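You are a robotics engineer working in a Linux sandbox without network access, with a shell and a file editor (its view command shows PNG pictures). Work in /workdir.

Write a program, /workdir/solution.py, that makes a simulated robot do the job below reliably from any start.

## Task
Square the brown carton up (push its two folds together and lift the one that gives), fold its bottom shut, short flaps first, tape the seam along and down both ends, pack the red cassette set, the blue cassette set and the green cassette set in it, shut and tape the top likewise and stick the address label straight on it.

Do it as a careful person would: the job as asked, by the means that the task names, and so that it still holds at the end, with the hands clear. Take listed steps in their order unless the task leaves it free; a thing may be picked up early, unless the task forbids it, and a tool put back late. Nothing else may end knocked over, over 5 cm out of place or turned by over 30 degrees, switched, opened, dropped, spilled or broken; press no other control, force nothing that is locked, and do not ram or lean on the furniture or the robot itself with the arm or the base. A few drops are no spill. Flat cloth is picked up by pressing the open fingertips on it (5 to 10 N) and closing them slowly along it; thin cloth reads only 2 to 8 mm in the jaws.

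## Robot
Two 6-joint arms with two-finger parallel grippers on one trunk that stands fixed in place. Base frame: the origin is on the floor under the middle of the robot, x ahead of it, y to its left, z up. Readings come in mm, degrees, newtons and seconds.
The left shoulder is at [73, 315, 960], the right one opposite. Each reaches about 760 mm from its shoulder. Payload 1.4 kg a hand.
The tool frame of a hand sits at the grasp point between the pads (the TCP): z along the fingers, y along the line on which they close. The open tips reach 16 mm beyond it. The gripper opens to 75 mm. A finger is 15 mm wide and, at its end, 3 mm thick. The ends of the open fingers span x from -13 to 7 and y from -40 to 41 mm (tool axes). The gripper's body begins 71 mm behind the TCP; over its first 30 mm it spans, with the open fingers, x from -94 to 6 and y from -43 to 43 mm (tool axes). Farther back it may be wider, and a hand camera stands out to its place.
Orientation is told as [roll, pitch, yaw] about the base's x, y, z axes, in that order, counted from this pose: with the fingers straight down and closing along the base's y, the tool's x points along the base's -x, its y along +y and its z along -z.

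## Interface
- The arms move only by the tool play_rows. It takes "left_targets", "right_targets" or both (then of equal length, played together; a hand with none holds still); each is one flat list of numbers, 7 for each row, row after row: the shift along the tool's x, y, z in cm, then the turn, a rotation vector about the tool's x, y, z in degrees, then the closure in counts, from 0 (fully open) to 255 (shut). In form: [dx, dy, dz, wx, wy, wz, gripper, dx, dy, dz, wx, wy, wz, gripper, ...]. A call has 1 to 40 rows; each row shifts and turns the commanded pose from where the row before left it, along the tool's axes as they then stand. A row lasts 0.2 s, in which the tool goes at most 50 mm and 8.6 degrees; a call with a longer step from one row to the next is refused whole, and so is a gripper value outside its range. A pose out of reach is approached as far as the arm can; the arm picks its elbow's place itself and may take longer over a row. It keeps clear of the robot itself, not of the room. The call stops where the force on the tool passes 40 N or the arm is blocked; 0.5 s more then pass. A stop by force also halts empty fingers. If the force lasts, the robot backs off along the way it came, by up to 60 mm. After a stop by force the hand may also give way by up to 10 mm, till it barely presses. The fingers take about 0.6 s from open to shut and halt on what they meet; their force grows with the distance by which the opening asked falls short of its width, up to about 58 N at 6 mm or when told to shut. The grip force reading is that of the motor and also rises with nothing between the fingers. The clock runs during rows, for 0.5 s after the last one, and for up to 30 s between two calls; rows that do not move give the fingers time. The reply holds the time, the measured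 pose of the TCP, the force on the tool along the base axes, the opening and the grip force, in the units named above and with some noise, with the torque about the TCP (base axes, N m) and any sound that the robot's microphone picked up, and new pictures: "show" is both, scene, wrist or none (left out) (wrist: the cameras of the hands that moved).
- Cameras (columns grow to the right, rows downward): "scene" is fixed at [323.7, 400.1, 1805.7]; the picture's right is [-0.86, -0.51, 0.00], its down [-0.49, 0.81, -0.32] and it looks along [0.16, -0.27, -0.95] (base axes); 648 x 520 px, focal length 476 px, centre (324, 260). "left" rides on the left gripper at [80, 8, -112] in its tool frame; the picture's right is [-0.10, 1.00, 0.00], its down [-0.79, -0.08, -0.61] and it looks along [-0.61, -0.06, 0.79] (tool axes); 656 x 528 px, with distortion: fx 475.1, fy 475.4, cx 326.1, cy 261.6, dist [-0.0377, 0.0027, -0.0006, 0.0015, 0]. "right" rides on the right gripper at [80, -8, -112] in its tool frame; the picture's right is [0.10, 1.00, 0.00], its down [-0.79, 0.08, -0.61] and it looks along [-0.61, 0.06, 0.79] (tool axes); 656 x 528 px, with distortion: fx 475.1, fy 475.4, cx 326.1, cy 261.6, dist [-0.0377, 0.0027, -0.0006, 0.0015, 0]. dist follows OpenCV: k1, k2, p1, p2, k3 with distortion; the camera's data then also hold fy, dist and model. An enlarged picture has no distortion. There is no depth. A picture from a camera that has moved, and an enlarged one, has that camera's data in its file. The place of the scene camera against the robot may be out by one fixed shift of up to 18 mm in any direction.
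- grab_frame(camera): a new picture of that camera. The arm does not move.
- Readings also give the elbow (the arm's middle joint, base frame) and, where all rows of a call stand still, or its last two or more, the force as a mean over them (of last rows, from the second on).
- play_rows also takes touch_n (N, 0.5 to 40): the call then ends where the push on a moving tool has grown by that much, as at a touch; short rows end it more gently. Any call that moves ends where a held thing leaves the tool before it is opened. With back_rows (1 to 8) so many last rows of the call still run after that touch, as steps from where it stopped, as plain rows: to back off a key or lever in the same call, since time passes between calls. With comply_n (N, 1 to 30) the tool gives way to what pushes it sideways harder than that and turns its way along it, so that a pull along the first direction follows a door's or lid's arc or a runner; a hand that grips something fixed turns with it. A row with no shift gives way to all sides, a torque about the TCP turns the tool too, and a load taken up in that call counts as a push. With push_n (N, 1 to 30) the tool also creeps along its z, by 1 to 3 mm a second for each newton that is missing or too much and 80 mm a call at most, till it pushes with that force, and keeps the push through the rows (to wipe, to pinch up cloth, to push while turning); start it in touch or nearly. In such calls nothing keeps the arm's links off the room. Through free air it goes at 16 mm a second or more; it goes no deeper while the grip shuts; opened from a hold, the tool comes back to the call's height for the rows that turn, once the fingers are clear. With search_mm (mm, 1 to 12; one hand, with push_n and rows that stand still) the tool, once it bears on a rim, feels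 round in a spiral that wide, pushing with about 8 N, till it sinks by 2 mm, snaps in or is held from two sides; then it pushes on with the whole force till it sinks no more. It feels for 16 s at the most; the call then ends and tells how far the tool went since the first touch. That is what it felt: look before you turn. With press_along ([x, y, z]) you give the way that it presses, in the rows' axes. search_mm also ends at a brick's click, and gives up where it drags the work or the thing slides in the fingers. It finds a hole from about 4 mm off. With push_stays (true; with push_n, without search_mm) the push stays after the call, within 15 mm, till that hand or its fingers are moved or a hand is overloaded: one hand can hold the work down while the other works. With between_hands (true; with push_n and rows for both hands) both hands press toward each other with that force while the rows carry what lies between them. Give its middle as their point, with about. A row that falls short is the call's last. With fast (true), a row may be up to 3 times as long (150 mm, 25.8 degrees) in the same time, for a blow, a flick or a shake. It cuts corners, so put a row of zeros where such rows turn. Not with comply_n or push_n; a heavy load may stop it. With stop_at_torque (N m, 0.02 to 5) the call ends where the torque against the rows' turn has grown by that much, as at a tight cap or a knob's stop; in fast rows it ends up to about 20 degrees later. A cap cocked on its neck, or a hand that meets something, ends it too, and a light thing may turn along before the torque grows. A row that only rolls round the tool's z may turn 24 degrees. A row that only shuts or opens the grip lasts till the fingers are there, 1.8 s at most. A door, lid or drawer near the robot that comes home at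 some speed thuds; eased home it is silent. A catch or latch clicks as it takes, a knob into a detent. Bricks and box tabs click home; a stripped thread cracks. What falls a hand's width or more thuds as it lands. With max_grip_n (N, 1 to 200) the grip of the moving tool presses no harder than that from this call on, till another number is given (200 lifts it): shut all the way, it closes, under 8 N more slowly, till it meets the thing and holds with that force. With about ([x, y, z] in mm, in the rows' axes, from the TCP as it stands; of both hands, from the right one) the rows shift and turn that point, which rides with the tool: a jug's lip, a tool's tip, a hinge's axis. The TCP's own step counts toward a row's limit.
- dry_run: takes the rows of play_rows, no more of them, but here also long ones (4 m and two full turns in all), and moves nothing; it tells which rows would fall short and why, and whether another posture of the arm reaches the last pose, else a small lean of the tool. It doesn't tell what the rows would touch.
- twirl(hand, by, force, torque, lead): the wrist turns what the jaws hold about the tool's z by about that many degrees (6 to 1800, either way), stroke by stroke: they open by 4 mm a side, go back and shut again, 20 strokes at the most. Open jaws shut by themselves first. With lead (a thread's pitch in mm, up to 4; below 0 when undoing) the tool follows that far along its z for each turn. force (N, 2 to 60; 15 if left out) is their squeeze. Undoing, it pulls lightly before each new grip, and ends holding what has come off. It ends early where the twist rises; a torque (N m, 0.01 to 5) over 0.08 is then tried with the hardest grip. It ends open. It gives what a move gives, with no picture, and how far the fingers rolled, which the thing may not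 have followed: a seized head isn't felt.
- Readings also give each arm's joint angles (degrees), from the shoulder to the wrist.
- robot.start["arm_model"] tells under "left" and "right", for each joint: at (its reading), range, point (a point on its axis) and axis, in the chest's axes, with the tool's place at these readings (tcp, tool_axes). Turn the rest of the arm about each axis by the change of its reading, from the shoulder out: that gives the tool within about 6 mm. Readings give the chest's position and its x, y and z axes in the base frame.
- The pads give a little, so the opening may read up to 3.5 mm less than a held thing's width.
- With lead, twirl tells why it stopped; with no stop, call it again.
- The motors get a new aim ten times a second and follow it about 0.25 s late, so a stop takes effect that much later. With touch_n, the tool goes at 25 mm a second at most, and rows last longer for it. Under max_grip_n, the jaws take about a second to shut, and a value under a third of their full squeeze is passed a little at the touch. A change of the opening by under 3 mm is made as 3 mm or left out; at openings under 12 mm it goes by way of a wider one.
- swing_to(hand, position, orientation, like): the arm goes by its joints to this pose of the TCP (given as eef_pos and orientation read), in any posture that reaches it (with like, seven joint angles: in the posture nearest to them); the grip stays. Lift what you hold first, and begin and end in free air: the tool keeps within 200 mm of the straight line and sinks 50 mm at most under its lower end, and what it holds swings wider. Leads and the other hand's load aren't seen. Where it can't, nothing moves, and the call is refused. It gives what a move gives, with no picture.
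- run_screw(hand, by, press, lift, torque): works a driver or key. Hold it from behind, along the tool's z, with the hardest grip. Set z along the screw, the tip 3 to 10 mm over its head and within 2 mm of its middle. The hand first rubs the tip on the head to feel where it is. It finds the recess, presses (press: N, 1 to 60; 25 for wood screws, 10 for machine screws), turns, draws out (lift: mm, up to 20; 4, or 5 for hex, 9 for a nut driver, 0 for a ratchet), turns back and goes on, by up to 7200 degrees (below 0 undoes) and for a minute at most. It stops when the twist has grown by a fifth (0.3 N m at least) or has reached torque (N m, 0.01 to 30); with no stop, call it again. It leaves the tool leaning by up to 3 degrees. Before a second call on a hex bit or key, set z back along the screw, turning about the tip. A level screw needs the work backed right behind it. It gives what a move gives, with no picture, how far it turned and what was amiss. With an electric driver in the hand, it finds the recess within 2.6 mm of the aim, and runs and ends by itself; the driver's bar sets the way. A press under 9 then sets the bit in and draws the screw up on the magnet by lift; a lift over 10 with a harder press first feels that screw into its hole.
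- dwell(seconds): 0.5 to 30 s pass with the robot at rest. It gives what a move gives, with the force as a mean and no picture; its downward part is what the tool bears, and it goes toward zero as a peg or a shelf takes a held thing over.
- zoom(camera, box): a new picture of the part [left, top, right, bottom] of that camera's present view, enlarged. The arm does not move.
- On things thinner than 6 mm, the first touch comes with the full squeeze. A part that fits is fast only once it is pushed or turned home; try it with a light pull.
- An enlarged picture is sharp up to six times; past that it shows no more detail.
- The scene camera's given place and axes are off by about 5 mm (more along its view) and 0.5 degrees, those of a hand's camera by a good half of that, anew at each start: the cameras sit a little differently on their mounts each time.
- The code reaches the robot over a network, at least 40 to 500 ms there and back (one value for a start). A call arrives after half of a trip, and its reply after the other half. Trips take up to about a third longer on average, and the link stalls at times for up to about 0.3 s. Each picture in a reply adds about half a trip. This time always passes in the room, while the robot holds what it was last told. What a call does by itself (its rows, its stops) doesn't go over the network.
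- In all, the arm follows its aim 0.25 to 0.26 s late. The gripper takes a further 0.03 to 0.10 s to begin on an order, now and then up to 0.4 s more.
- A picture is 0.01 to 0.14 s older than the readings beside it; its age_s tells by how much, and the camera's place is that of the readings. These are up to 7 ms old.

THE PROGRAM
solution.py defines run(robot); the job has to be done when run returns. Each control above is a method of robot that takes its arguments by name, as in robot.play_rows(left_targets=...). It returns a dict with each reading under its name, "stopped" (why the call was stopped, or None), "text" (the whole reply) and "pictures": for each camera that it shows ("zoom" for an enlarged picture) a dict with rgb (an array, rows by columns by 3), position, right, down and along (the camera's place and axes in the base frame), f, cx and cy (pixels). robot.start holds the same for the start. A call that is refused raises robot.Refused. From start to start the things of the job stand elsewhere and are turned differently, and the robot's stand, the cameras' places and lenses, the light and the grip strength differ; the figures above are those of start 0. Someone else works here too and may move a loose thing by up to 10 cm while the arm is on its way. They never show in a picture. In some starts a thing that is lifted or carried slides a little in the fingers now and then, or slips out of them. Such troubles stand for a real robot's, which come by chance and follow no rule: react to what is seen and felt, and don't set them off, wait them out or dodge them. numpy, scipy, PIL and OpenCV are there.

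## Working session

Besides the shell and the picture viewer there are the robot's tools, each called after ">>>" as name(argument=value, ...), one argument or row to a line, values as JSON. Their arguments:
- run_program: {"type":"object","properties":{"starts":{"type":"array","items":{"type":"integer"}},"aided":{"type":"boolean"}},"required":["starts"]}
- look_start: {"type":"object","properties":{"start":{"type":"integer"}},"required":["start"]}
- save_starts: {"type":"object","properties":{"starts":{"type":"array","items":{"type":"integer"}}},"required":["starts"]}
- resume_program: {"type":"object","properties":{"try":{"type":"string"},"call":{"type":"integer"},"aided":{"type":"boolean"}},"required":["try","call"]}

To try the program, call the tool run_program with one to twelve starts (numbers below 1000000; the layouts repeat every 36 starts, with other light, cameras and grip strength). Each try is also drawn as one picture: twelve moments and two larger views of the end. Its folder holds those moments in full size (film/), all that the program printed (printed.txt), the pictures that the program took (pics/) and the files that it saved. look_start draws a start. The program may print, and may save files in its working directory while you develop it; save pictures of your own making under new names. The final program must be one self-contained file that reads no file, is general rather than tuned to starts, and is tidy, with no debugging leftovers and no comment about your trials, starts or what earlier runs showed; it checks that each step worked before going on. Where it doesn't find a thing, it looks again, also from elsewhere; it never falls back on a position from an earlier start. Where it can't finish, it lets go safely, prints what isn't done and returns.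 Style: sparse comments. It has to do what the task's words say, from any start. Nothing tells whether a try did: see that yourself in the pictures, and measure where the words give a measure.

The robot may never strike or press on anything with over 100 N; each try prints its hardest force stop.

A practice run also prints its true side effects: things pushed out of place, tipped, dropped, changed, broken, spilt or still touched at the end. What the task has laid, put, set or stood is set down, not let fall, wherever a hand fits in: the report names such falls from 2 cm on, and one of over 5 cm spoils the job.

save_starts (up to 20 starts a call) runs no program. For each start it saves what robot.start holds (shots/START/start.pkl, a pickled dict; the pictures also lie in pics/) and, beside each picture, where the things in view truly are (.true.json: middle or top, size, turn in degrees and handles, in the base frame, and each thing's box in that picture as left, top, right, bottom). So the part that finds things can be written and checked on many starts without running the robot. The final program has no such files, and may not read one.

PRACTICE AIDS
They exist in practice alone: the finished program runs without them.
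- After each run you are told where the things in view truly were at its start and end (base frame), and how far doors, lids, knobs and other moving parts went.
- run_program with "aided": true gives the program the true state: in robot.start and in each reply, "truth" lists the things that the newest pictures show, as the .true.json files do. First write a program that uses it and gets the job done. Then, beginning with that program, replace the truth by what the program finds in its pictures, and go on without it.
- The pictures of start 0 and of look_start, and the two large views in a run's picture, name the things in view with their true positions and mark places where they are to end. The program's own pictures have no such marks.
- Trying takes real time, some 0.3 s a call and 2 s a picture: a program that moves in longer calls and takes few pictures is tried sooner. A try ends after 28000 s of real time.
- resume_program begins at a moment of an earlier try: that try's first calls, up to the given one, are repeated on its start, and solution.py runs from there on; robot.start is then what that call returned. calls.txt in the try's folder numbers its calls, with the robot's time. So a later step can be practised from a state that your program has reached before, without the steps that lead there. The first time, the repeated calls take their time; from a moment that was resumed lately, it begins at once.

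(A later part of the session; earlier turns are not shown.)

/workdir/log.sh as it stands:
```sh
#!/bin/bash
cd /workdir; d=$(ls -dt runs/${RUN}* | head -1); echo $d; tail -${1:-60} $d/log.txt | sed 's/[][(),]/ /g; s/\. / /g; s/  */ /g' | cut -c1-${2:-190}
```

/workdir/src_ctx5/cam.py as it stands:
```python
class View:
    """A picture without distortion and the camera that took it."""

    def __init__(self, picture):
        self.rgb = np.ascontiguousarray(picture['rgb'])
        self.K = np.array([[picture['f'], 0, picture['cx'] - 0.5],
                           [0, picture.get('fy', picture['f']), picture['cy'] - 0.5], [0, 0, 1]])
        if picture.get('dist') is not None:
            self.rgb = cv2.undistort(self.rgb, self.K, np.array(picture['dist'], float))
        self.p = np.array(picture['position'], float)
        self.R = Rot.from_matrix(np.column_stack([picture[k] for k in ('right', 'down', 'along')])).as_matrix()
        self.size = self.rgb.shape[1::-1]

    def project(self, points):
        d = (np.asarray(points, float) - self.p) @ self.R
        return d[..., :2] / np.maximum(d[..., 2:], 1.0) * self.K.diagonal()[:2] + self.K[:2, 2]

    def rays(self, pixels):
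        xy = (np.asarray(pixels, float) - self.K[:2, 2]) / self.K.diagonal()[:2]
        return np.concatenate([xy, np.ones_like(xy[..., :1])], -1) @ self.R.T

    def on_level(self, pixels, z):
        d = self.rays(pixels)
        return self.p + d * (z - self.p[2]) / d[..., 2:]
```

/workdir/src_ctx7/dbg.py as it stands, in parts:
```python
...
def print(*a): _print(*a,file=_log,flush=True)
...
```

```bash
cd /workdir && RUN=064 ./log.sh 48 220
```

```text
runs/064_start13
>> 6 fold the bottom shut
straddle 9.4 -0.59 0 -0.81 0 1 -0 0.81 -0 -0.59 
right 7.7 -21.3 42.3 left -58.9 -0.9 44 
 #278 straddled W 87.4 Bb:-1 Lb:103 Rb:101 Ft:1 472 -50.5 859 -39.0 90 l -11 9 -17 0 -1 3 74.9 r -9 3 -4 -2 -2 2 74.9 
first 5.9 -72.5 74.8 97.9 -0.17 -0.06 -0.98 -0 1 -0.06 0.98 -0.01 -0.17 
 #285 first W 87.0 Bb:28 Fb:-1 Lb:78 Rb:101 Ft:10 464 -62.5 860.5 -40.0 88 l -4 3 -26 -3 8 10 13.3 r 0 15 -2 1 -4 6 74.2 
 #289 first W 87.2 Bb:57 Fb:-1 Lb:86 Rb:89 Ft:1 473 -50 859 -37.0 90 l -1 1 -11 1 0 1 2.8 r 0 1 2 0 0 -1 74.9 
second 11.1 0.37 -0.64 -0.67 -0.87 -0.5 0 -0.33 0.58 -0.74 
STOP 429.6 stopped in row 16 right hand : the force on the tool passed its limit at 41 N the readings are from after the stop ; the commanded pose is now the measured one
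 #292 second W 91.5 Bb:60 Fb:50 Lb:88 Rb:88 Bt:17 Ft:-10 494.5 -17.5 857 -33.0 91 l 0 0 0 6 12 0 2.8 r 0 0 0 -8 -14 34 0.0 
resync left -0.5 -1.7 1.8 -1 0.2 1.9 
resync right -1.2 -2 1 -1.4 -1.4 -0.7 
 seen 478.7 -25.3 859 -30.5 88.9 84.7 86.3 34.4 40 | W 90.2 Bb:33 Fb:39 Lb:85 Rb:86 Bt:6 Ft:-3 488 -21 859 -30.0 90 
== checkpoint 6 call 306 t 447.7 cpu 2.3
>> 7 tape the bottom
resync right 0.1 1.3 -1.7 0.2 0.2 -0.7 
gun 524 -459 -99.7 526.8 -461.4 -98.7 
 #320 lifted roller 264 -503 -29 true 258 -503 -24 dtilt -1.6 Bb:33 Fb:39 Lb:85 Rb:86 488 -21 859 -30.0 F -0 -0 -4 1 0 1 22.0
 #325 hover roller 135 -2 35 true 133 -9 35 dtilt 1.6 Bb:33 Fb:39 Lb:85 Rb:86 488 -21 859 -30.0 F 0 0 -4 0 0 0 22.0
hold 15.0 -0.82 0 -0.57 0 1 0 0.57 0 -0.82 
 #328 held W 90.0 Bb:90 Fb:90 Lb:90 Rb:90 Bt:6 487.5 -20.5 859 -29.0 90 l -20 14 -23 -3 3 18 49.7 r -1 1 4 0 1 -5 22.0 
 #333 130 -60 80 0 0 roller 128 -2 -64 true 127 -10 -63 dtilt 1.4 Bb:90 Fb:90 Lb:90 Rb:90 Bt:6 487.5 -20.5 859 -29.0 F -0 1 -3 -3 1 17 22.0
 #335 116 -60 80 -5 0 roller 111 -2 -66 true 113 -12 -65 dtilt 1.3 Bb:90 Fb:90 Lb:90 Rb:90 Bt:6 487.5 -20.5 859 -29.0 F 7 2 -4 -3 1 18 22.0
 call 336 heard: rip rip
 #337 116 -4 80 -5 1.3 roller 112 0 -8 true 114 -10 -6 dtilt 1.0 Bb:90 Fb:90 Lb:90 Rb:90 Bt:6 487.5 -20.5 859 -29.0 F 3 0 -6 -3 2 16 22.0
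 #339 98 17 75 0 0 roller 95 0 12 true 94 -9 12 dtilt 1.1 Bb:90 Fb:90 Lb:90 Rb:90 Bt:6 487.5 -20.5 859 -29.0 F 1 0 -2 -4 1 17 22.0
 call 340 heard: rip rip
 #341 72 12 72 -1.5 -6 roller 68 3 9 true 68 -4 13 dtilt 1.7 Bb:90 Fb:90 Lb:90 Rb:90 Bt:6 487.5 -20.5 859 -29.0 F 2 2 5 -3 1 16 22.0
 #344 let go W 90.0 Bb:90 Fb:90 Lb:90 Rb:90 Bt:6 Ft:-3 488 -20 859 -29.0 90 l -1 0 1 1 -1 0 49.3 r -18 -5 -27 1 0 6 22.0 
press 9.5 -27.3 64.3 62.3 -0.88 -0.12 -0.45 0.12 0.88 -0.45 0.45 -0.45 -0.77 
 #348 pressed W 90.0 Bb:90 Fb:90 Lb:90 Rb:90 Bt:6 Ft:-3 488 -20 859 -29.0 90 l -4 17 -23 -1 2 17 0.0 r -17 -5 -27 2 0 4 22.0 
 call 349 heard: rip rip rip rip rip rip
 #350 -100 12 35 -1.5 -6 roller -114 -3 -11 true -120 -10 -17 dtilt 0.2 Bb:90 Fb:90 Lb:90 Rb:90 Bt:6 488 -20 859 -29.0 F 0 -1 -4 -2 2 17 22.0
 #352 -121 -18 32 0 0 roller -122 -3 -24 true -127 -8 -29 dtilt 1.2 Bb:90 Fb:90 Lb:90 Rb:90 Bt:6 488 -20.5 859 -29.0 F -0 0 -4 -2 2 17 22.0
 #354 -116 -18 32 5 0 roller -108 -12 -22 true -116 -16 -27 dtilt 1.0 Bb:90 Fb:90 Lb:90 Rb:90 Bt:6 488 -20.5 859 -29.0 F -4 -0 -5 -1 1 16 22.0
 #356 -116 -58 30 5 -1.3 roller -109 -14 -67 true -116 -19 -72 dtilt 0.5 Bb:90 Fb:90 Lb:90 Rb:90 Bt:6 488 -20.5 859 -29.0 F -1 0 -3 -2 2 18 22.0
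 #358 -140 60 55 0 0 roller -139 -1 56 true -147 -5 53 dtilt 0.8 Bb:90 Fb:90 Lb:90 Rb:90 Bt:6 488 -20.5 859 -29.0 F -1 -1 -5 -2 1 17 22.0
 call 362 heard: snap
resync right 0.4 -1 0.3 -0.8 -0.3 2 
 seen 476.3 -14.4 859 -27.2 89.3 90.1 90.2 84.3 88.5 | W 90.0 Bb:90 Fb:90 Lb:90 Rb:90 Bt:7 Ft:-4 484.5 -9.5 859 -28.0 90 
== checkpoint 7 call 389 t 578.4 cpu 10.2
```

```bash
cd /workdir && cat src/see.py src/cam.py && cat show.py && ls runs/064_start13/pics | tr '\n' ' ' | cut -c1-1500
```

```text
def first_hit(eye, points, blocks, shrink=0.0):
    """How far along the way from the eye to each point the first block lies, as a fraction."""
    first = np.full(points.shape[:-1], np.inf)
    for block in blocks:
        half = np.maximum(block.size / 2 - shrink, 0.01)
        start, way = (eye - block.middle) @ block.axes, (points - eye) @ block.axes + 1e-9
        a, b = (-half - start) / way, (half - start) / way
        enter = np.minimum(a, b).max(-1)
        first = np.minimum(first, np.where((enter < np.maximum(a, b).min(-1)) & (enter > 0), enter, np.inf))
    return first


def edge_samples(blocks, spacing):
    """Points along the blocks' edges: the block, the edge's axis and the place in units of the block's size."""
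    rows = []
    for (b, block), axis in itertools.product(enumerate(blocks), range(3)):
        count = int(block.size[axis] / spacing)
        corners = itertools.product((-0.5, 0.5) if block.size[0] > 5 else (0,), (-0.5, 0.5))
        for t, corner in itertools.product(range(count), corners):
            rows.append((b, axis, *np.insert(corner, axis, (t + 0.5) / count - 0.5)))
    rows = np.array(rows)
    return rows[:, 0].astype(int), rows[:, 1].astype(int), rows[:, 2:]


def edge_points(blocks, samples):
    which, axis, place = samples
    middles, axes, sizes = (np.array([getattr(b, k) for b in blocks])[which] for k in ('middle', 'axes', 'size'))
    return middles + (axes @ (place * sizes)[..., None])[..., 0], axes[np.arange(len(which)), :, axis]


def facing(block, eye):
    """Of a thin plate, whose rims look dark, only the face that is turned to the eye."""
    if block.size[0] > 5:
        return block
    normal = block.axes[:, 0] * np.sign((eye - block.middle) @ block.axes[:, 0])
    return Block(block.middle + normal * block.size[0] / 2, block.axes, block.size * vec(0, 1, 1))


def edge_evidence(view, blocks, samples, colour, others, offsets):
    """For the edge points in sight: their indices, normals, whether they are on the outline, and how much
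    the picture looks like their edge at each offset along the normal."""
    blocks = [facing(b, view.p) for b in blocks]
    points, ways = edge_points(blocks, samples)
    sight = points - view.p
    seen = (first_hit(view.p, points, blocks + others, 0.6) > 1) & (np.abs((unit(sight) * ways).sum(-1)) < 0.95)
    seen = np.flatnonzero(seen & (view.sample(view.free, points[None])[0] > 0.9))
    if not len(seen):
        return seen, np.zeros((0, 3)), np.zeros(0, bool), np.zeros((0, len(offsets)))
    points, normals = points[seen], unit(np.cross(sight, ways)[seen])
    pixel = norm(sight[seen])[:, None, None] / view.K[0, 0] * normals[:, None]
    line = points[:, None] + offsets[:, None] * normals[:, None]
    tones = view.tones()
    step = sum(view.sample(tones, line + pixel + ways[seen, None] * t) - view.sample(tones, line - pixel + ways[seen, None] * t)
               for t in (-1.5, 0, 1.5)) / 3
    strength = norm(step) + 2 * norm(step - step.mean(-1, keepdims=True))
    body = [np.isfinite(first_hit(view.p, points + s * 1.5 * normals, blocks))[:, None] for s in (-1, 1)]
    shown = [view.sample(view.mask(colour), line + s * 2.5 * pixel) for s in (-1, 1)]
    gate = np.prod([np.where(b, m, 1 - 0.6 * m) for b, m in zip(body, shown)], 0) * np.where(body[0] & body[1], 0.6, 1)
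    return seen, normals, (body[0] ^ body[1])[:, 0], strength / (strength + 0.3) * gate * view.sample(view.free, line)


def fit(shape, guess, sigma, views, colour, others=(), spacing=7.0):
    """The values near guess for which the edges of the blocks shape(values) lie on edges in the views.

    Also returns the share of the outline that the pictures bear out and the length of it in sight."""
    guess, sigma, random = np.array(guess, float), np.array(sigma, float), np.random.default_rng(0)
    samples, values = edge_samples(shape(guess), spacing), guess
    for spread in (1, 0.5, 0.2, 0.06):
        blocks = shape(values)
        points = edge_points(blocks, samples)[0]
        moves = np.array([edge_points(shape(values + 0.01 * s), samples)[0] - points for s in np.diag(sigma)]) * 100
        reach = 2 + 2 * spread * np.percentile(norm(norm(moves).T), 90)
        offsets = np.linspace(-reach, reach, 101)
        parts = [edge_evidence(v, blocks, samples, colour, list(others), offsets) for v in views]
        seen, normals, outline, evidence = map(np.concatenate, zip(*parts))
        if outline.sum() < 5:
            return guess, 0.0, 0.0
        slopes, rows = (moves[:, seen] * normals).sum(-1) * 50 / reach, np.arange(len(seen))
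        best, scatter = np.zeros(len(guess)), np.full(len(guess), float(spread))
        for width in (9, 7, 5, 3, 2, 1):
            smooth = ndimage.uniform_filter1d(ndimage.maximum_filter1d(evidence, width), width + 1 - width % 2)
            trials = best + scatter * random.normal(size=(300, len(guess)))
            score = smooth[rows, np.clip(np.rint(trials @ slopes).astype(int) + 50, 0, 100)].sum(1)
            elite = trials[np.argsort(norm(trials + (values - guess) / sigma) ** 2 * 0.5 - score)[:20]]
            best, scatter = elite.mean(0), elite.std(0) * 1.2 + 0.03 * spread
        values = values + best * sigma
    found = ndimage.maximum_filter1d(evidence, int(150 / reach) | 1)[rows, np.clip(np.rint(best @ slopes).astype(int) + 50, 0, 100)]
    return values, (found[outline] > 0.3).mean(), outline.sum() * spacing


CELL = 5.0
GROUND = np.stack(np.meshgrid(np.arange(150, 880, CELL), np.arange(-850, 800, CELL), [TABLE], indexing='ij'), -1)[:, :, 0]


def plan_of(views, colour, height, others=()):
    """For each cell of the table, how well the views agree on that colour at that height; nan where none sees it."""
    points, total, count = GROUND + Z * height, 0, 0
    for view in views:
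        free = (view.sample(view.free, points) > 0.9) & (first_hit(view.p, points, others) > 1)
        total, count = total + free * view.sample(view.mask(colour), points), count + free
    return total / np.where(count, count, np.nan)


def patch(yaw, size, offset=(0, 0), rim=15.0):
    """A template for plans: a rectangle against its surround."""
    half = np.ceil((norm(vec(*size)) / 2 + norm(vec(*offset)) + rim) / CELL)
    cells = np.stack(np.meshgrid(*[np.arange(-half, half + 1) * CELL] * 2, indexing='ij'), -1) @ rot(Z, yaw)[:2, :2]
    beyond = (np.abs(cells - offset) - np.divide(size, 2)).max(-1)
    inner, outer = beyond < 0, (beyond > 0) & (beyond < rim)
    return inner / inner.sum() - 0.7 * outer / outer.sum()


def locate(layers, period=180, count=3, least=0.2):
    """The few (x, y, yaw) at which the layers, each a plan with a patch's size and offset, match best."""
    yaws, found = np.arange(0, period, 5), []
    scores = np.array([sum(cv2.filter2D(np.nan_to_num(plan, nan=0.15), -1, patch(yaw, *form)) for plan, *form in layers) for yaw in yaws])
    while len(found) < count and scores.max() > least * len(layers):
        k, i, j = np.unravel_index(np.argmax(scores), scores.shape)
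        found.append(vec(*GROUND[i, j, :2], wrap(yaws[k])))
        scores[np.abs(wrap(yaws - yaws[k], period)) < 30, max(i - 3, 0):i + 4, max(j - 3, 0):j + 4] = 0
    return found


def best_fit(shape, guesses, *details, least=0.55):
    """Of the fits from several guesses, the values that the pictures bear out best; None if they bear out none."""
    values, best = None, least
    for guess in guesses:
        found, support, _ = fit(shape, guess, *details)
        if support > best:
            values, best = found, support
        if best > 0.85:
            break
    return values
# Hue, half its width, least and most saturation, least and most brightness, all against the table's grey.
COLOURS = {'red': (-8, 17, 0.25, 9, -2.2, 9), 'green': (-143, 25, 0.2, 9, -1.8, 9), 'blue': (120, 25, 0.25, 9, -1.6, 9),
           'card': (-58, 13, 0.22, 0.75, -1.4, 9), 'tape': (-66, 12, 0.68, 9, -1.7, 9),
           'dark': (0, 999, -9, 0.35, -9, -0.7), 'paper': (0, 999, -9, 0.2, -0.3, 9)}


def within(x, low, high, soft):
    return np.clip(np.minimum(x - low, high - x) / soft + 0.5, 0, 1)


class View:
    """A picture without distortion and the camera that took it."""

    def __init__(self, picture, source):
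        self.source, self.rgb = source, np.ascontiguousarray(picture['rgb'])
        self.K = np.array([[picture['f'], 0, picture['cx'] - 0.5],
                           [0, picture.get('fy', picture['f']), picture['cy'] - 0.5], [0, 0, 1]])
        if picture.get('dist') is not None:
            self.rgb = cv2.undistort(self.rgb, self.K, np.array(picture['dist'], float))
        self.p = np.array(picture['position'], float)
        self.R = Rot.from_matrix(np.column_stack([picture[k] for k in ('right', 'down', 'along')])).as_matrix()

    def reset(self, white):
        self.free = np.pad(np.ones(np.subtract(self.rgb.shape[:2], 8), np.float32), 4)
        self.white, self.masks = white, {}

    def project(self, points):
        d = (np.asarray(points, float) - self.p) @ self.R
        return d[..., :2] / np.maximum(d[..., 2:], 1e-3) * self.K.diagonal()[:2] + self.K[:2, 2]

    def rays(self, pixels):
        xy = (np.asarray(pixels, float) - self.K[:2, 2]) / self.K.diagonal()[:2]
        return np.concatenate([xy, np.ones_like(xy[..., :1])], -1) @ self.R.T

    def sample(self, image, points):
        """The image's values at a grid of points in space; zero outside the picture."""
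        return cv2.remap(image, np.clip(self.project(points), -9, 9999).astype(np.float32), None, cv2.INTER_LINEAR)

    def hide(self, balls):
        """Marks the part of the picture that a solid round these balls covers."""
        balls = balls[(balls[:, :3] - self.p) @ self.R[:, 2] > balls[:, 3] / 2 + 8]
        if len(balls):
            ring = rot(Z, np.arange(0, 360, 30)) @ X @ self.R.T
            pixels = self.project(balls[:, None, :3] + ring * (balls[:, 3:, None] * 1.1 + 2)).reshape(-1, 2)
            cv2.fillConvexPoly(self.free, cv2.convexHull(np.clip(pixels, -2e4, 2e4).astype(np.int32)), 0)

    def tones(self):
        return np.log((cv2.GaussianBlur(self.rgb.astype(np.float32), (0, 0), 0.8) + 8) / (self.white + 8).astype(np.float32))

    def mask(self, colour):
        """How well each pixel has that colour, from 0 to 1."""
        if colour not in self.masks:
            r, g, b = np.moveaxis(self.tones(), -1, 0)
            hue, width, pale, rich, dim, bright = COLOURS[colour]
            self.masks[colour] = (within(wrap(np.degrees(np.arctan2(b - g, r - g)) - hue), -width, width, 8)
                                  * within(np.hypot(r - g, b - g), pale, rich, 0.12) * within(g, dim, bright, 0.3))
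        return self.masks[colour]
from tools import *
# show.py COLS W suffix:index ... : brightened montage of pictures of the newest run (index from the end)
d=sorted(glob.glob('runs/*'))[-1] if not os.environ.get('RUN') else glob.glob('runs/'+os.environ['RUN']+'*')[0]; ims=[]
for k in sys.argv[3:]:
    kind,_,idx=k.partition(':'); fs=sorted(glob.glob(f'{d}/pics/*_{kind}.png'),key=lambda f:int(os.path.basename(f).split('_')[0]))
    fs=[fs[-int(i)] for i in idx.split(',')] if idx and idx[0]!='l' else fs[-int(idx[1:] or 99):]
    for f in fs:
        im=(255*(np.array(Image.open(f).convert('RGB'))/255.)**.7).astype(np.uint8); cv2.putText(im,os.path.basename(f)[:-4],(4,22),0,.8,(255,255,0),2); ims.append(im)
grid(ims,int(sys.argv[1]),int(sys.argv[2]))
317_zoom.json 317_zoom.png 322_zoom.json 322_zoom.png 330_zoom.json 330_zoom.png 334_zoom.json 334_zoom.png 337_zoom.json 337_zoom.png 349_left.json 349_left.png 351_right.json 351_right.png 352_zoom.json 352_zoom.png 356_right.json 356_right.png 357_zoom.json 357_zoom.png 367_zoom.json 367_zoom.png 370_left.json 370_left.png 371_zoom.json 371_zoom.png 372_zoom.json 372_zoom.png 375_zoom.json 375_zoom.png 377_left.json 377_left.png 378_zoom.json 378_zoom.png 380_zoom.json 380_zoom.png 382_zoom.json 382_zoom.png 385_zoom.json 385_zoom.png 387_zoom.json 387_zoom.png 389_zoom.json 389_zoom.png 392_zoom.json 392_zoom.png 396_zoom.json 396_zoom.png 398_zoom.json 398_zoom.png 401_zoom.json 401_zoom.png 403_zoom.json 403_zoom.png 405_zoom.json 405_zoom.png 407_zoom.json 407_zoom.png 421_left.json 421_left.png 423_right.json 423_right.png 424_zoom.json 424_zoom.png 429_left.json 429_left.png 431_right.json 431_right.png 432_zoom.json 432_zoom.png 437_left.json 437_left.png 439_right.json 439_right.png 440_zoom.json 440_zoom.png 
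```

```bash
cd /workdir && cat src/eyes.py | sed -n 1,119p; cat tools.py
```

```text
def looking(side, target, azimuth, dip, distance, roll):
    """The hand's poses for which its camera, sighting that way, has the target in the free part of its picture."""
    s = -SIGN[side]
    mount = Rot.from_matrix(np.column_stack([vec(-0.1 * s, 1, 0), vec(-0.79, -0.08 * s, -0.61), vec(-0.61, -0.06 * s, 0.79)]))
    sight = rot(Z, azimuth) @ rot(Y, dip) @ np.column_stack([Y, Z, X])
    R = sight @ rot(Z, roll) @ rot(X, -12) @ mount.as_matrix().T
    return target - sight[..., 2] * distance[..., None] - R @ vec(80, 8 * s, -112), R


class Eyes:
    """Takes pictures and puts their cameras where they truly are."""

    def __init__(self, arms):
        self.a, self.robot = arms, arms.robot
        self.error = {source: np.zeros(6) for source in ('scene', *SIDES)}
        self.white = dict.fromkeys(self.error, vec(150, 145, 130))
        self.whole = self.scene()

    def view(self, source, picture):
        view, a = View(picture, source), self.a
        p, R = (np.zeros(3), np.eye(3)) if source == 'scene' else a.told(source)
        view.mount = (view.p - p) @ R, R.T @ view.R
        view.arms = {s: (a.joints(s) - ZERO[s], a.opening(s), a.load[s]) for s in SIDES}
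        return self.place(view)

    def place(self, view):
        error, source = self.error[view.source], view.source
        p, R = (np.zeros(3), np.eye(3)) if source == 'scene' else forward(source, view.arms[source][0] + ZERO[source])[:2]
        view.p, view.R = p + R @ (view.mount[0] + error[:3]), R @ view.mount[1] @ from_rotvec(error[3:])
        view.reset(self.white[source])
        for side, (q, width, load) in view.arms.items():
            for i, balls in enumerate(arm_solids(side, q + ZERO[side], width, load)):
                if side != source or i not in (1, 2, 4, 5):
                    view.hide(balls)
        return view

    def hand(self, side):
        self.a.reply = self.robot.dwell(seconds=0.5)
        return self.view(side, self.robot.grab_frame(camera=side)['pictures'][side])

    def scene(self, middle=None, size=420.0):
        """The fixed camera's picture, enlarged round middle."""
        if middle is None:
            return self.view('scene', self.robot.grab_frame(camera='scene')['pictures']['scene'])
        whole = self.whole
        full = vec(*whole.rgb.shape[1::-1])
        half = full / 2 * np.clip(size * whole.K[0, 0] / norm(middle - whole.p) / full[1], 1 / 6, 0.99)
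        centre = np.clip(whole.project(middle), half, full - half)
        box = [int(v) for v in (*(centre - half), *(centre + half))]
        return self.view('scene', self.robot.zoom(camera='scene', box=box)['pictures']['zoom'])

    def aim(self, side, target, blocks, azimuth, dip, distance, roll=0.0):
        """Brings a hand's camera to bear on the target, as nearly that way as the arm can."""
        a, noise = self.a, self.a.random.normal(size=(500, 4)) * np.linspace(0, 1.6, 500)[:, None]
        values = vec(azimuth, dip, distance, roll) + noise * (25, 12, 0.08 * distance, 60)
        p, R = looking(side, target, *values.T)
        good = np.flatnonzero(a.score(side, p[:, None], R[:, None], a.width(side), blocks, load=a.load[side]) > 11)
        sight = Block((self.whole.p + target) / 2, frame(target - self.whole.p, X), (150, 150, norm(target - self.whole.p)))
        hides = gap(arm_balls(side, inverse(side, p[good], R[good])[0], 0), [sight]) < 0
        for i in good[np.argsort(norm(noise[good]) + 0.8 * hides)][:4]:
            try:
                a.travel(side, p[i], R[i], blocks)
                return
            except Trouble:
                continue

    def look(self, side, *sight, **options):
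        self.aim(side, *sight, **options)
        return self.hand(side)

    def survey(self):
        """Looks at the leaflet and the table from many postures and corrects the models of arms and cameras.

        Returns the views of the table and the marks that were seen."""
        a, views, tables, middle = self.a, [], [], vec(780, -50, 890)
        room = [Block((600, 0, TABLE), 0, (1200, 2400, 190)), easel((570, 0), 90, 1200)]
        for side in SIDES:
            a.park(side, room)
        self.whole = self.scene()
        scenes = [self.whole] + [self.scene(vec(450, y, TABLE), 480) for y in (-380, 0, 380)]
        for rolls in ((-25, 25), (-130, -95, -60, -20, 20, 60, 95, 130), (-110, -40, 40, 110), (-80, 0, 80)):
            for side in SIDES:
                s = SIGN[side]
                for roll in rolls:
                    azimuth, dip, distance = a.random.uniform((-5, 8, 330), (50, 50, 560))
                    views.append(self.look(side, middle, room, azimuth * s, dip, distance, roll))
                for x, y, azimuth in ((340, 40, 45), (520, 130, 20), (520, 480, -15), (330, 380, -10)) if len(rolls) == 8 else ():
                    tables.append(self.look(side, vec(x, -y * s, TABLE), room, azimuth * s, 72, 600))
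                a.park(side, room)
            if len(rolls) == 2:
                middle = rough_middle(views, middle)
                scenes.append(self.scene(middle, 520))
                continue
            errors, marks, shares = calibrate(scenes, views + tables)
            if all(sum(n >= 15 for v, n in zip(views + tables, shares[1:]) if v.source == s) >= 8 for s in SIDES):
                break
        for source, error in errors.items():
            self.error[source] = error[:6]
        for side in SIDES:
            ZERO[side], FOOT[side] = errors[side][6:12], FOOT[side] + errors[side][12:]
        self.balance([self.place(v) for v in scenes + tables])
        a.resume()
        return [self.place(v) for v in scenes + tables], marks

    def balance(self, views):
        """Takes each camera's white from the grey table."""
        points = GROUND[40:86:3, 80:250:3]
        for source in self.white:
            seen = np.concatenate([v.sample(v.rgb, points)[v.sample(v.free, points) > 0.9] for v in views if v.source == source])
            self.white[source] = np.median(seen[seen.min(1) > 0.75 * np.percentile(seen.min(1), 85)], 0)

    def shift(self, d, views):
        """Moves the origin of the whole model."""
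        for side in SIDES:
            FOOT[side] = FOOT[side] + d
        self.error['scene'][:3] += d
        self.a.resume()
        for view in views:
            self.place(view)
import sys,json,pickle,glob,os
import numpy as np, cv2
from PIL import Image
def load(*parts):
    g={}
    src='\n'.join(open(f'/workdir/src/{p}.py').read() for p in parts)
    open('/tmp/_loaded.py','w').write(src)
    exec(compile(src,'/tmp/_loaded.py','exec'),g)
    return g
def pic(path):
    d=json.load(open(path[:-4]+'.json')); d['rgb']=np.array(Image.open(path).convert('RGB')); return d
def draw(img,view,segs,col=(0,255,0)):
    for a,b in segs:
        u=view.project([a,b])
        if np.abs(u).max()<5000: cv2.line(img,tuple((u[0]*16).astype(int)),tuple((u[1]*16).astype(int)),col,1,cv2.LINE_AA,4)
def grid(ims,cols,w=None,out='/tmp/m.png'):
    if w: ims=[cv2.resize(i,(w,int(i.shape[0]*w/i.shape[1])),interpolation=cv2.INTER_AREA) for i in ims]
    W=max(i.shape[1] for i in ims);H=max(i.shape[0] for i in ims)
    m=np.zeros((H*((len(ims)+cols-1)//cols),W*cols,3),np.uint8)
    for k,i in enumerate(ims):
        if i.ndim==2: i=np.dstack([i]*3)
        m[H*(k//cols):H*(k//cols)+i.shape[0],W*(k%cols):W*(k%cols)+i.shape[1]]=i
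    Image.fromarray(m).save(out)
def overlay(G,v,blocks,col=(0,255,0),size=None,centre=None,out=420,others=()):
    S=G['edge_samples'](blocks,5); blocks=[G['facing'](b,v.p) for b in blocks]; P,_=G['edge_points'](blocks,S); P=P[G['first_hit'](v.p,P,list(blocks)+list(others),.6)>1]
    c=np.mean([b.middle for b in blocks],0) if centre is None else centre
    size=size or 2.2*np.linalg.norm(P-c,axis=1).max()
    k=out/(size*v.K[0,0]/max((c-v.p)@v.R[:,2],50)); u0=v.project(c); M=np.array([[k,0,out/2-k*u0[0]],[0,k,out/2-k*u0[1]]])
    img=cv2.warpAffine((v.rgb*(0.55+0.45*v.free[...,None])).astype(np.uint8),M,(out,out),flags=cv2.INTER_CUBIC)
    img=np.clip(img*1.25,0,255).astype(np.uint8)
    for u in v.project(P)*k+M[:,2]:
        if np.abs(u).max()<3000: cv2.circle(img,tuple(np.rint(u*16).astype(int)),10,col,-1,cv2.LINE_AA,4)
    return img
def all_views(G,d):
    V=[]
    with open(d+'/views.pkl','rb') as f:
        while True:
            try: x=pickle.load(f)
            except EOFError: break
            v=G['View'].__new__(G['View']); vars(v).update(x); v.rgb=cv2.imdecode(v.rgb,1); V.append(v)
    return V
def survey(G,d):
    F,Zr,er,wh,marks=pickle.load(open(d+'/cal.pkl','rb')); G['FOOT'].update(F); G['ZERO'].update(Zr)
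    e=G['Eyes'].__new__(G['Eyes']); e.error,e.white=er,wh
    class A:
        def resume(s): pass
    e.a=A(); V=[e.place(v) for v in all_views(G,d)[1:]]; e.whole=V[0]
    T={}
    for v in V:
        for t in v.truth or []:
            if 'centre' in t and 'yaw' in t: T[t['name']+(str(t['centre']) if 'cass' in t['name'] else '')]=t
    return e,V,marks,T
```

```bash
cd /workdir && RUN=064 python3 show.py 3 520 left:5,4 $(python3 - <<'EOF'
import glob,os
fs=sorted(glob.glob('/workdir/runs/064_start13/pics/*_zoom.png'),key=lambda f:int(os.path.basename(f).split('_')[0]))
n=[int(os.path.basename(f).split('_')[0]) for f in fs]
print('zoom:'+','.join(str(len(n)-n.index(k)) for k in (371,378,405,440)))
EOF
)
```

```text
(no output)
```

View /tmp/m.png

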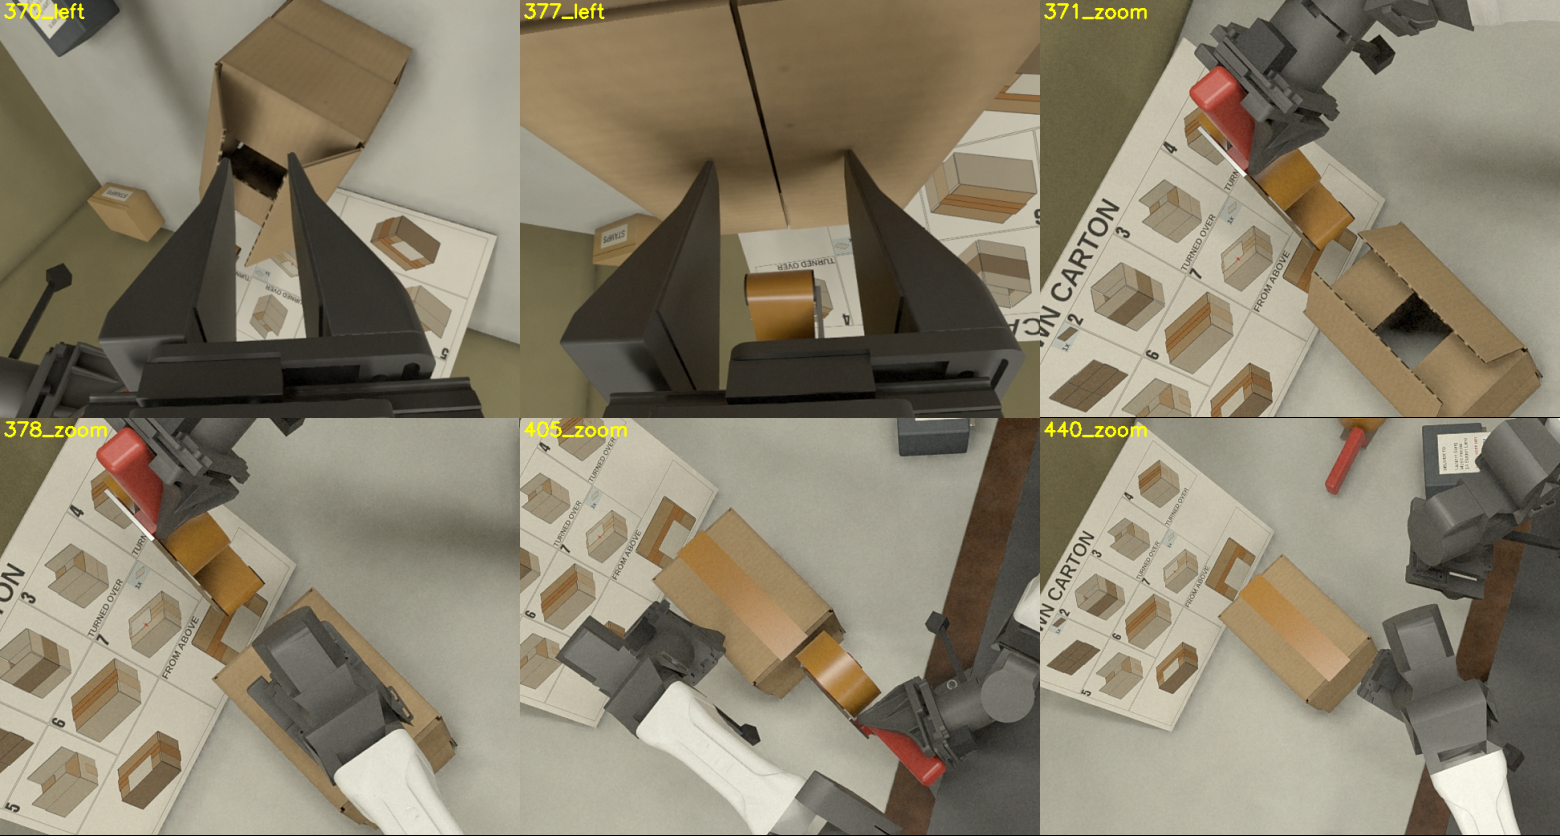

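```bash
cd /workdir && ls runs/064_start13 runs/052* | head -40 | tr '\n' ' '; echo; grep -il "moved\|someone" runs/*/*.txt | head; grep -h "^gun\|moved" runs/05[2-9]*/log.txt runs/06*/log.txt | head -20; cat src/carry.py; grep -n "def carton_moved" -A22 src/flat.py
```

```text
runs/052_start13: calls.txt film film.png flex.pkl log.txt pics printed.txt rec.pkl solution.py  runs/052_start4: calls.txt film film.png flex.pkl log.txt pics printed.txt rec.pkl solution.py  runs/052_start5: calls.txt film film.png flex.pkl log.txt pics printed.txt rec.pkl solution.py  runs/064_start13: calls.txt ck_6.pkl ck_7.pkl film film.png log.txt 
runs/005_start4/printed.txt
runs/007_start16/printed.txt
runs/010_start25/printed.txt
runs/029_start13/printed.txt
runs/037_start13/printed.txt
runs/058_start13/log.txt
runs/059_start13/log.txt
runs/060_start13/log.txt
runs/061_start13/log.txt
moved? [-0.3  1.3 -0. ] 1.0 1350
moved? [-0.2   0.27 -0.27] 1.0 1900
moved? [-0.24  0.02 -0.03] 1.0 1820
moved? [-0.3  4.  -0.2] 0.9 1790
moved? [ 0.2  2.6 -0.2] 0.9 1570
moved? [-0.92 -0.21 -0.48] 1.0 1850
moved? [-1.1 -0.3 -0.8] 1.0 1880
moved? [-1.5 -0.6 -0.3] 1.0 1880
moved? [-1.4  0.2 -0.8] 1.0 1810
moved? [-1.1  0.2 -0.5] 1.0 1810
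moved? [-0.14  0.44  0.38] 1.0 1330
moved? [-0.94  0.3  -0.44] 1.0 1790
moved? [-0.76 -0.28 -0.74] 1.0 1810
moved? [-0.47  0.77  0.22] 1.0 1830
moved? [-0.4  2.  -0.2] 1.0 1900
moved? [-1.1 -0.3 -0.4] 1.0 1800
moved? [-1.   1.8 -0.4] 1.0 1810
moved? [ 0.4  2.1 -0.1] 1.0 2350
moved? [-0.56 -0.14 -0.21] 1.0 2020
gun [ 524.  -459.   -99.7] [ 526.8 -461.4  -98.7]
def cassette_grips(shifts=(0,)):
    """The tool's poses in a cassette set's frame."""
    grips = list(itertools.product(shifts, (0, -12, 12, -25, 25), (1, -1)))
    return (np.array([vec(shift, 0, 26) for shift, _, _ in grips]),
            np.array([frame(vec(sin(tilt), 0, -cos(tilt)), Y * flip) for _, tilt, flip in grips]))


def from_above(thing, grips, heights):
    ps = thing.middle + grips[0] @ thing.axes.T
    return ps[:, None] + np.outer(heights, Z), repeated(thing.axes @ grips[1], len(heights))


def cassette_again(b, colour, views):
    """Where a cassette set stands now, first sought where it stood."""
    old, others = b.things[colour], b.solids(colour)
    guess = *old.middle[:2], bearing(old.axes[:, 0]), 0
    pose = best_fit(lambda k: [cassette(*k)], [guess], (5, 5, 4, 1), views, colour, others, 6, least=0.65)
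    return find_cassette(views, colour, others, [b.things['gun'], b.things['leaflet']]) if pose is None else pose


def pick_cassette(b, colour, goals, obstacles, shifts):
    """Grips a cassette set so that it can be set down at one of the goals; returns that goal and the grip."""
    a, grips = b.a, cassette_grips(shifts)
    awkward = 6 * np.abs(grips[1][:, 0, 2]) + np.abs(grips[0][:, 0]) / 6
    putting = np.array([a.score('left', *from_above(g, grips, (0, 30, 70, 125)), 46, obstacles, other=False) for g in goals])
    for _ in range(5):
        thing, around = b.things[colour], b.blocks(colour)
        taking = a.score('left', *from_above(thing, grips, (0, 30, 70)), 62, around, other=False)
        table = np.minimum(np.minimum(taking, putting), 9) * 3 - awkward - 0.1 * np.arange(len(goals))[:, None]
        g, k = np.unravel_index(np.argmax(table), table.shape)
        note('pick', colour, g, grips[0][k], grips[1][k][:, 2], taking[k], putting[g, k])
        if min(taking[k], putting[g, k]) < -2:
            raise Trouble(f'the {colour} cassette set is out of reach')
        grip = grips[0][k], grips[1][k]
        p, R = thing.middle + thing.axes @ grip[0], thing.axes @ grip[1]
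        a.closure['left'] = counts(62)
        a.reach('left', p + Z * 70, R, b.blocks())
        pose = cassette_again(b, colour, [b.e.hand('left'), b.e.scene(thing.middle, 380)])
        if pose is None:
            pose = b.search(f'{colour} cassette set', lambda views: cassette_again(b, colour, views), thing.middle, ['left'])
            b.things[colour] = cassette(*pose[:3])
            continue
        now = b.things[colour] = cassette(*pose[:2], bearing(thing.axes[:, 0]) + wrap(pose[2] - bearing(thing.axes[:, 0]), 180))
        if norm(now.middle - thing.middle) > 12 or now.axes[:, 0] @ thing.axes[:, 0] < cos(10):
            continue
        p, R = now.middle + now.axes @ grip[0], now.axes @ grip[1]
        a.move('left', p + Z * 40, R)
        if not a.move('left', p, speed=12) and 30 < a.grip('left', 0, max_grip_n=35) < 42:
            centres = (np.array(list(itertools.product((-40, 0, 40), (0,), (-18, 18)))) - grip[0]) @ grip[1]
            a.hold('left', np.column_stack([centres, np.full(6, 24)]), 1.7, -grip[0] @ grip[1])
            return goals[g], grip
        a.grip('left', 62)
        a.move('left', p + Z * 70, R)
    raise Trouble(f'the {colour} cassette set could not be gripped')


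def stage(b, colour, zones):
    """Sets a cassette set down outside the zones."""
    a, old = b.a, b.things[colour]
    places = [cassette(x, y, yaw) for x in np.arange(b.table[0] + 50, 660, 25) for y in np.arange(50, 700, 25) for yaw in range(0, 360, 45)]
    outlines = np.array([outline(p) for p in places])
    free = ((gap(outlines, zones) > 0) & (gap(outlines, b.blocks(colour)[1:]) > 36) & (inside(b.table, outlines, (15, 25)).min(-1) > 0)
            & (np.abs(norm(outlines.mean(1)[:, :2] - FOOT['left'][:2]) - 365) < 120))
    places = sorted((p for p, ok in zip(places, free) if ok), key=lambda p: norm(p.middle - old.middle) - 30 * p.axes[0] @ old.axes[0])
    if not places:
        raise Trouble(f'there is no room for the {colour} cassette set')
    for _ in range(4):
        goal, grip = pick_cassette(b, colour, places[:12] + places[12::5][:20], b.blocks(colour), (0,))
        p, R = goal.middle + goal.axes @ grip[0], goal.axes @ grip[1]
        if not (a.shift('left', Z * 30) or a.travel('left', p + Z * 30, R, b.blocks(colour)) or a.opening('left') < 25):
            a.move('left', p - Z, speed=6)
            b.things[colour] = goal
        else:
            b.things[colour] = cassette(*a.point('left')[:2], bearing(a.pose('left')[1][:, 0]))
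        a.hold('left', None)
        a.grip('left', 60)
        a.shift('left', Z * 70)
        if b.things[colour] is goal:
            return
        b.things[colour] = cassette(*b.search(f'{colour} cassette set', lambda v: cassette_again(b, colour, v), b.things[colour].middle, ['left'])[:3])
    raise Trouble(f'the {colour} cassette set keeps slipping')
147:def carton_moved(b):
148-    """With the hands about to touch the lying carton: whether it is no longer where it was seen."""
149-    views, pose = [b.e.hand(s) for s in SIDES] + [b.e.scene(b.box.middle, 520)], flat_pose(b.box)
150-    now, support, length = fit(lambda k: lying(*k, b.box.shear).plates(), pose, (4, 4, 1.5), views, 'card', b.solids('carton'), 10)
151-    note('moved?', now - pose, support, length)
152-    if length > 100 and (support < 0.6 or norm(now - pose) > 8):
153-        b.a.play({s: glide(b.a.aim[s], (b.a.aim[s][0] + Z * 40, b.a.aim[s][1])) for s in SIDES})
154-        return True
155-    return False
156-
157-
158-def bring_carton(b):
159-    """Clears the cassette sets away and slides the flat carton to where it can be opened."""
160-    for _ in range(7):
161-        goal = opening_place(b)
162-        track = slide_track(b, goal, b.blocks('carton', *ORDER)[1:])
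163-        zones = swept(goal) + [Block(flat_point(p, 170, 0, 40), p[2], (385, 285, 80)) for p in track[1:]]
164-        zones += [Block(s.middle, yaw, (430, 178, 400)) for s in (b.spot, b.packing_spot) for yaw in (0, 45, 90, 135)]
165-        in_way = sorted((c for c in ORDER if gap(outline(b.things[c]), zones) < -12), key=lambda c: -b.things[c].middle[1])
166-        note('bring', flat_pose(b.box), goal, len(track), in_way)
167-        if in_way:
168-            b.a.park('right', b.blocks())
169-        for colour in in_way:
```

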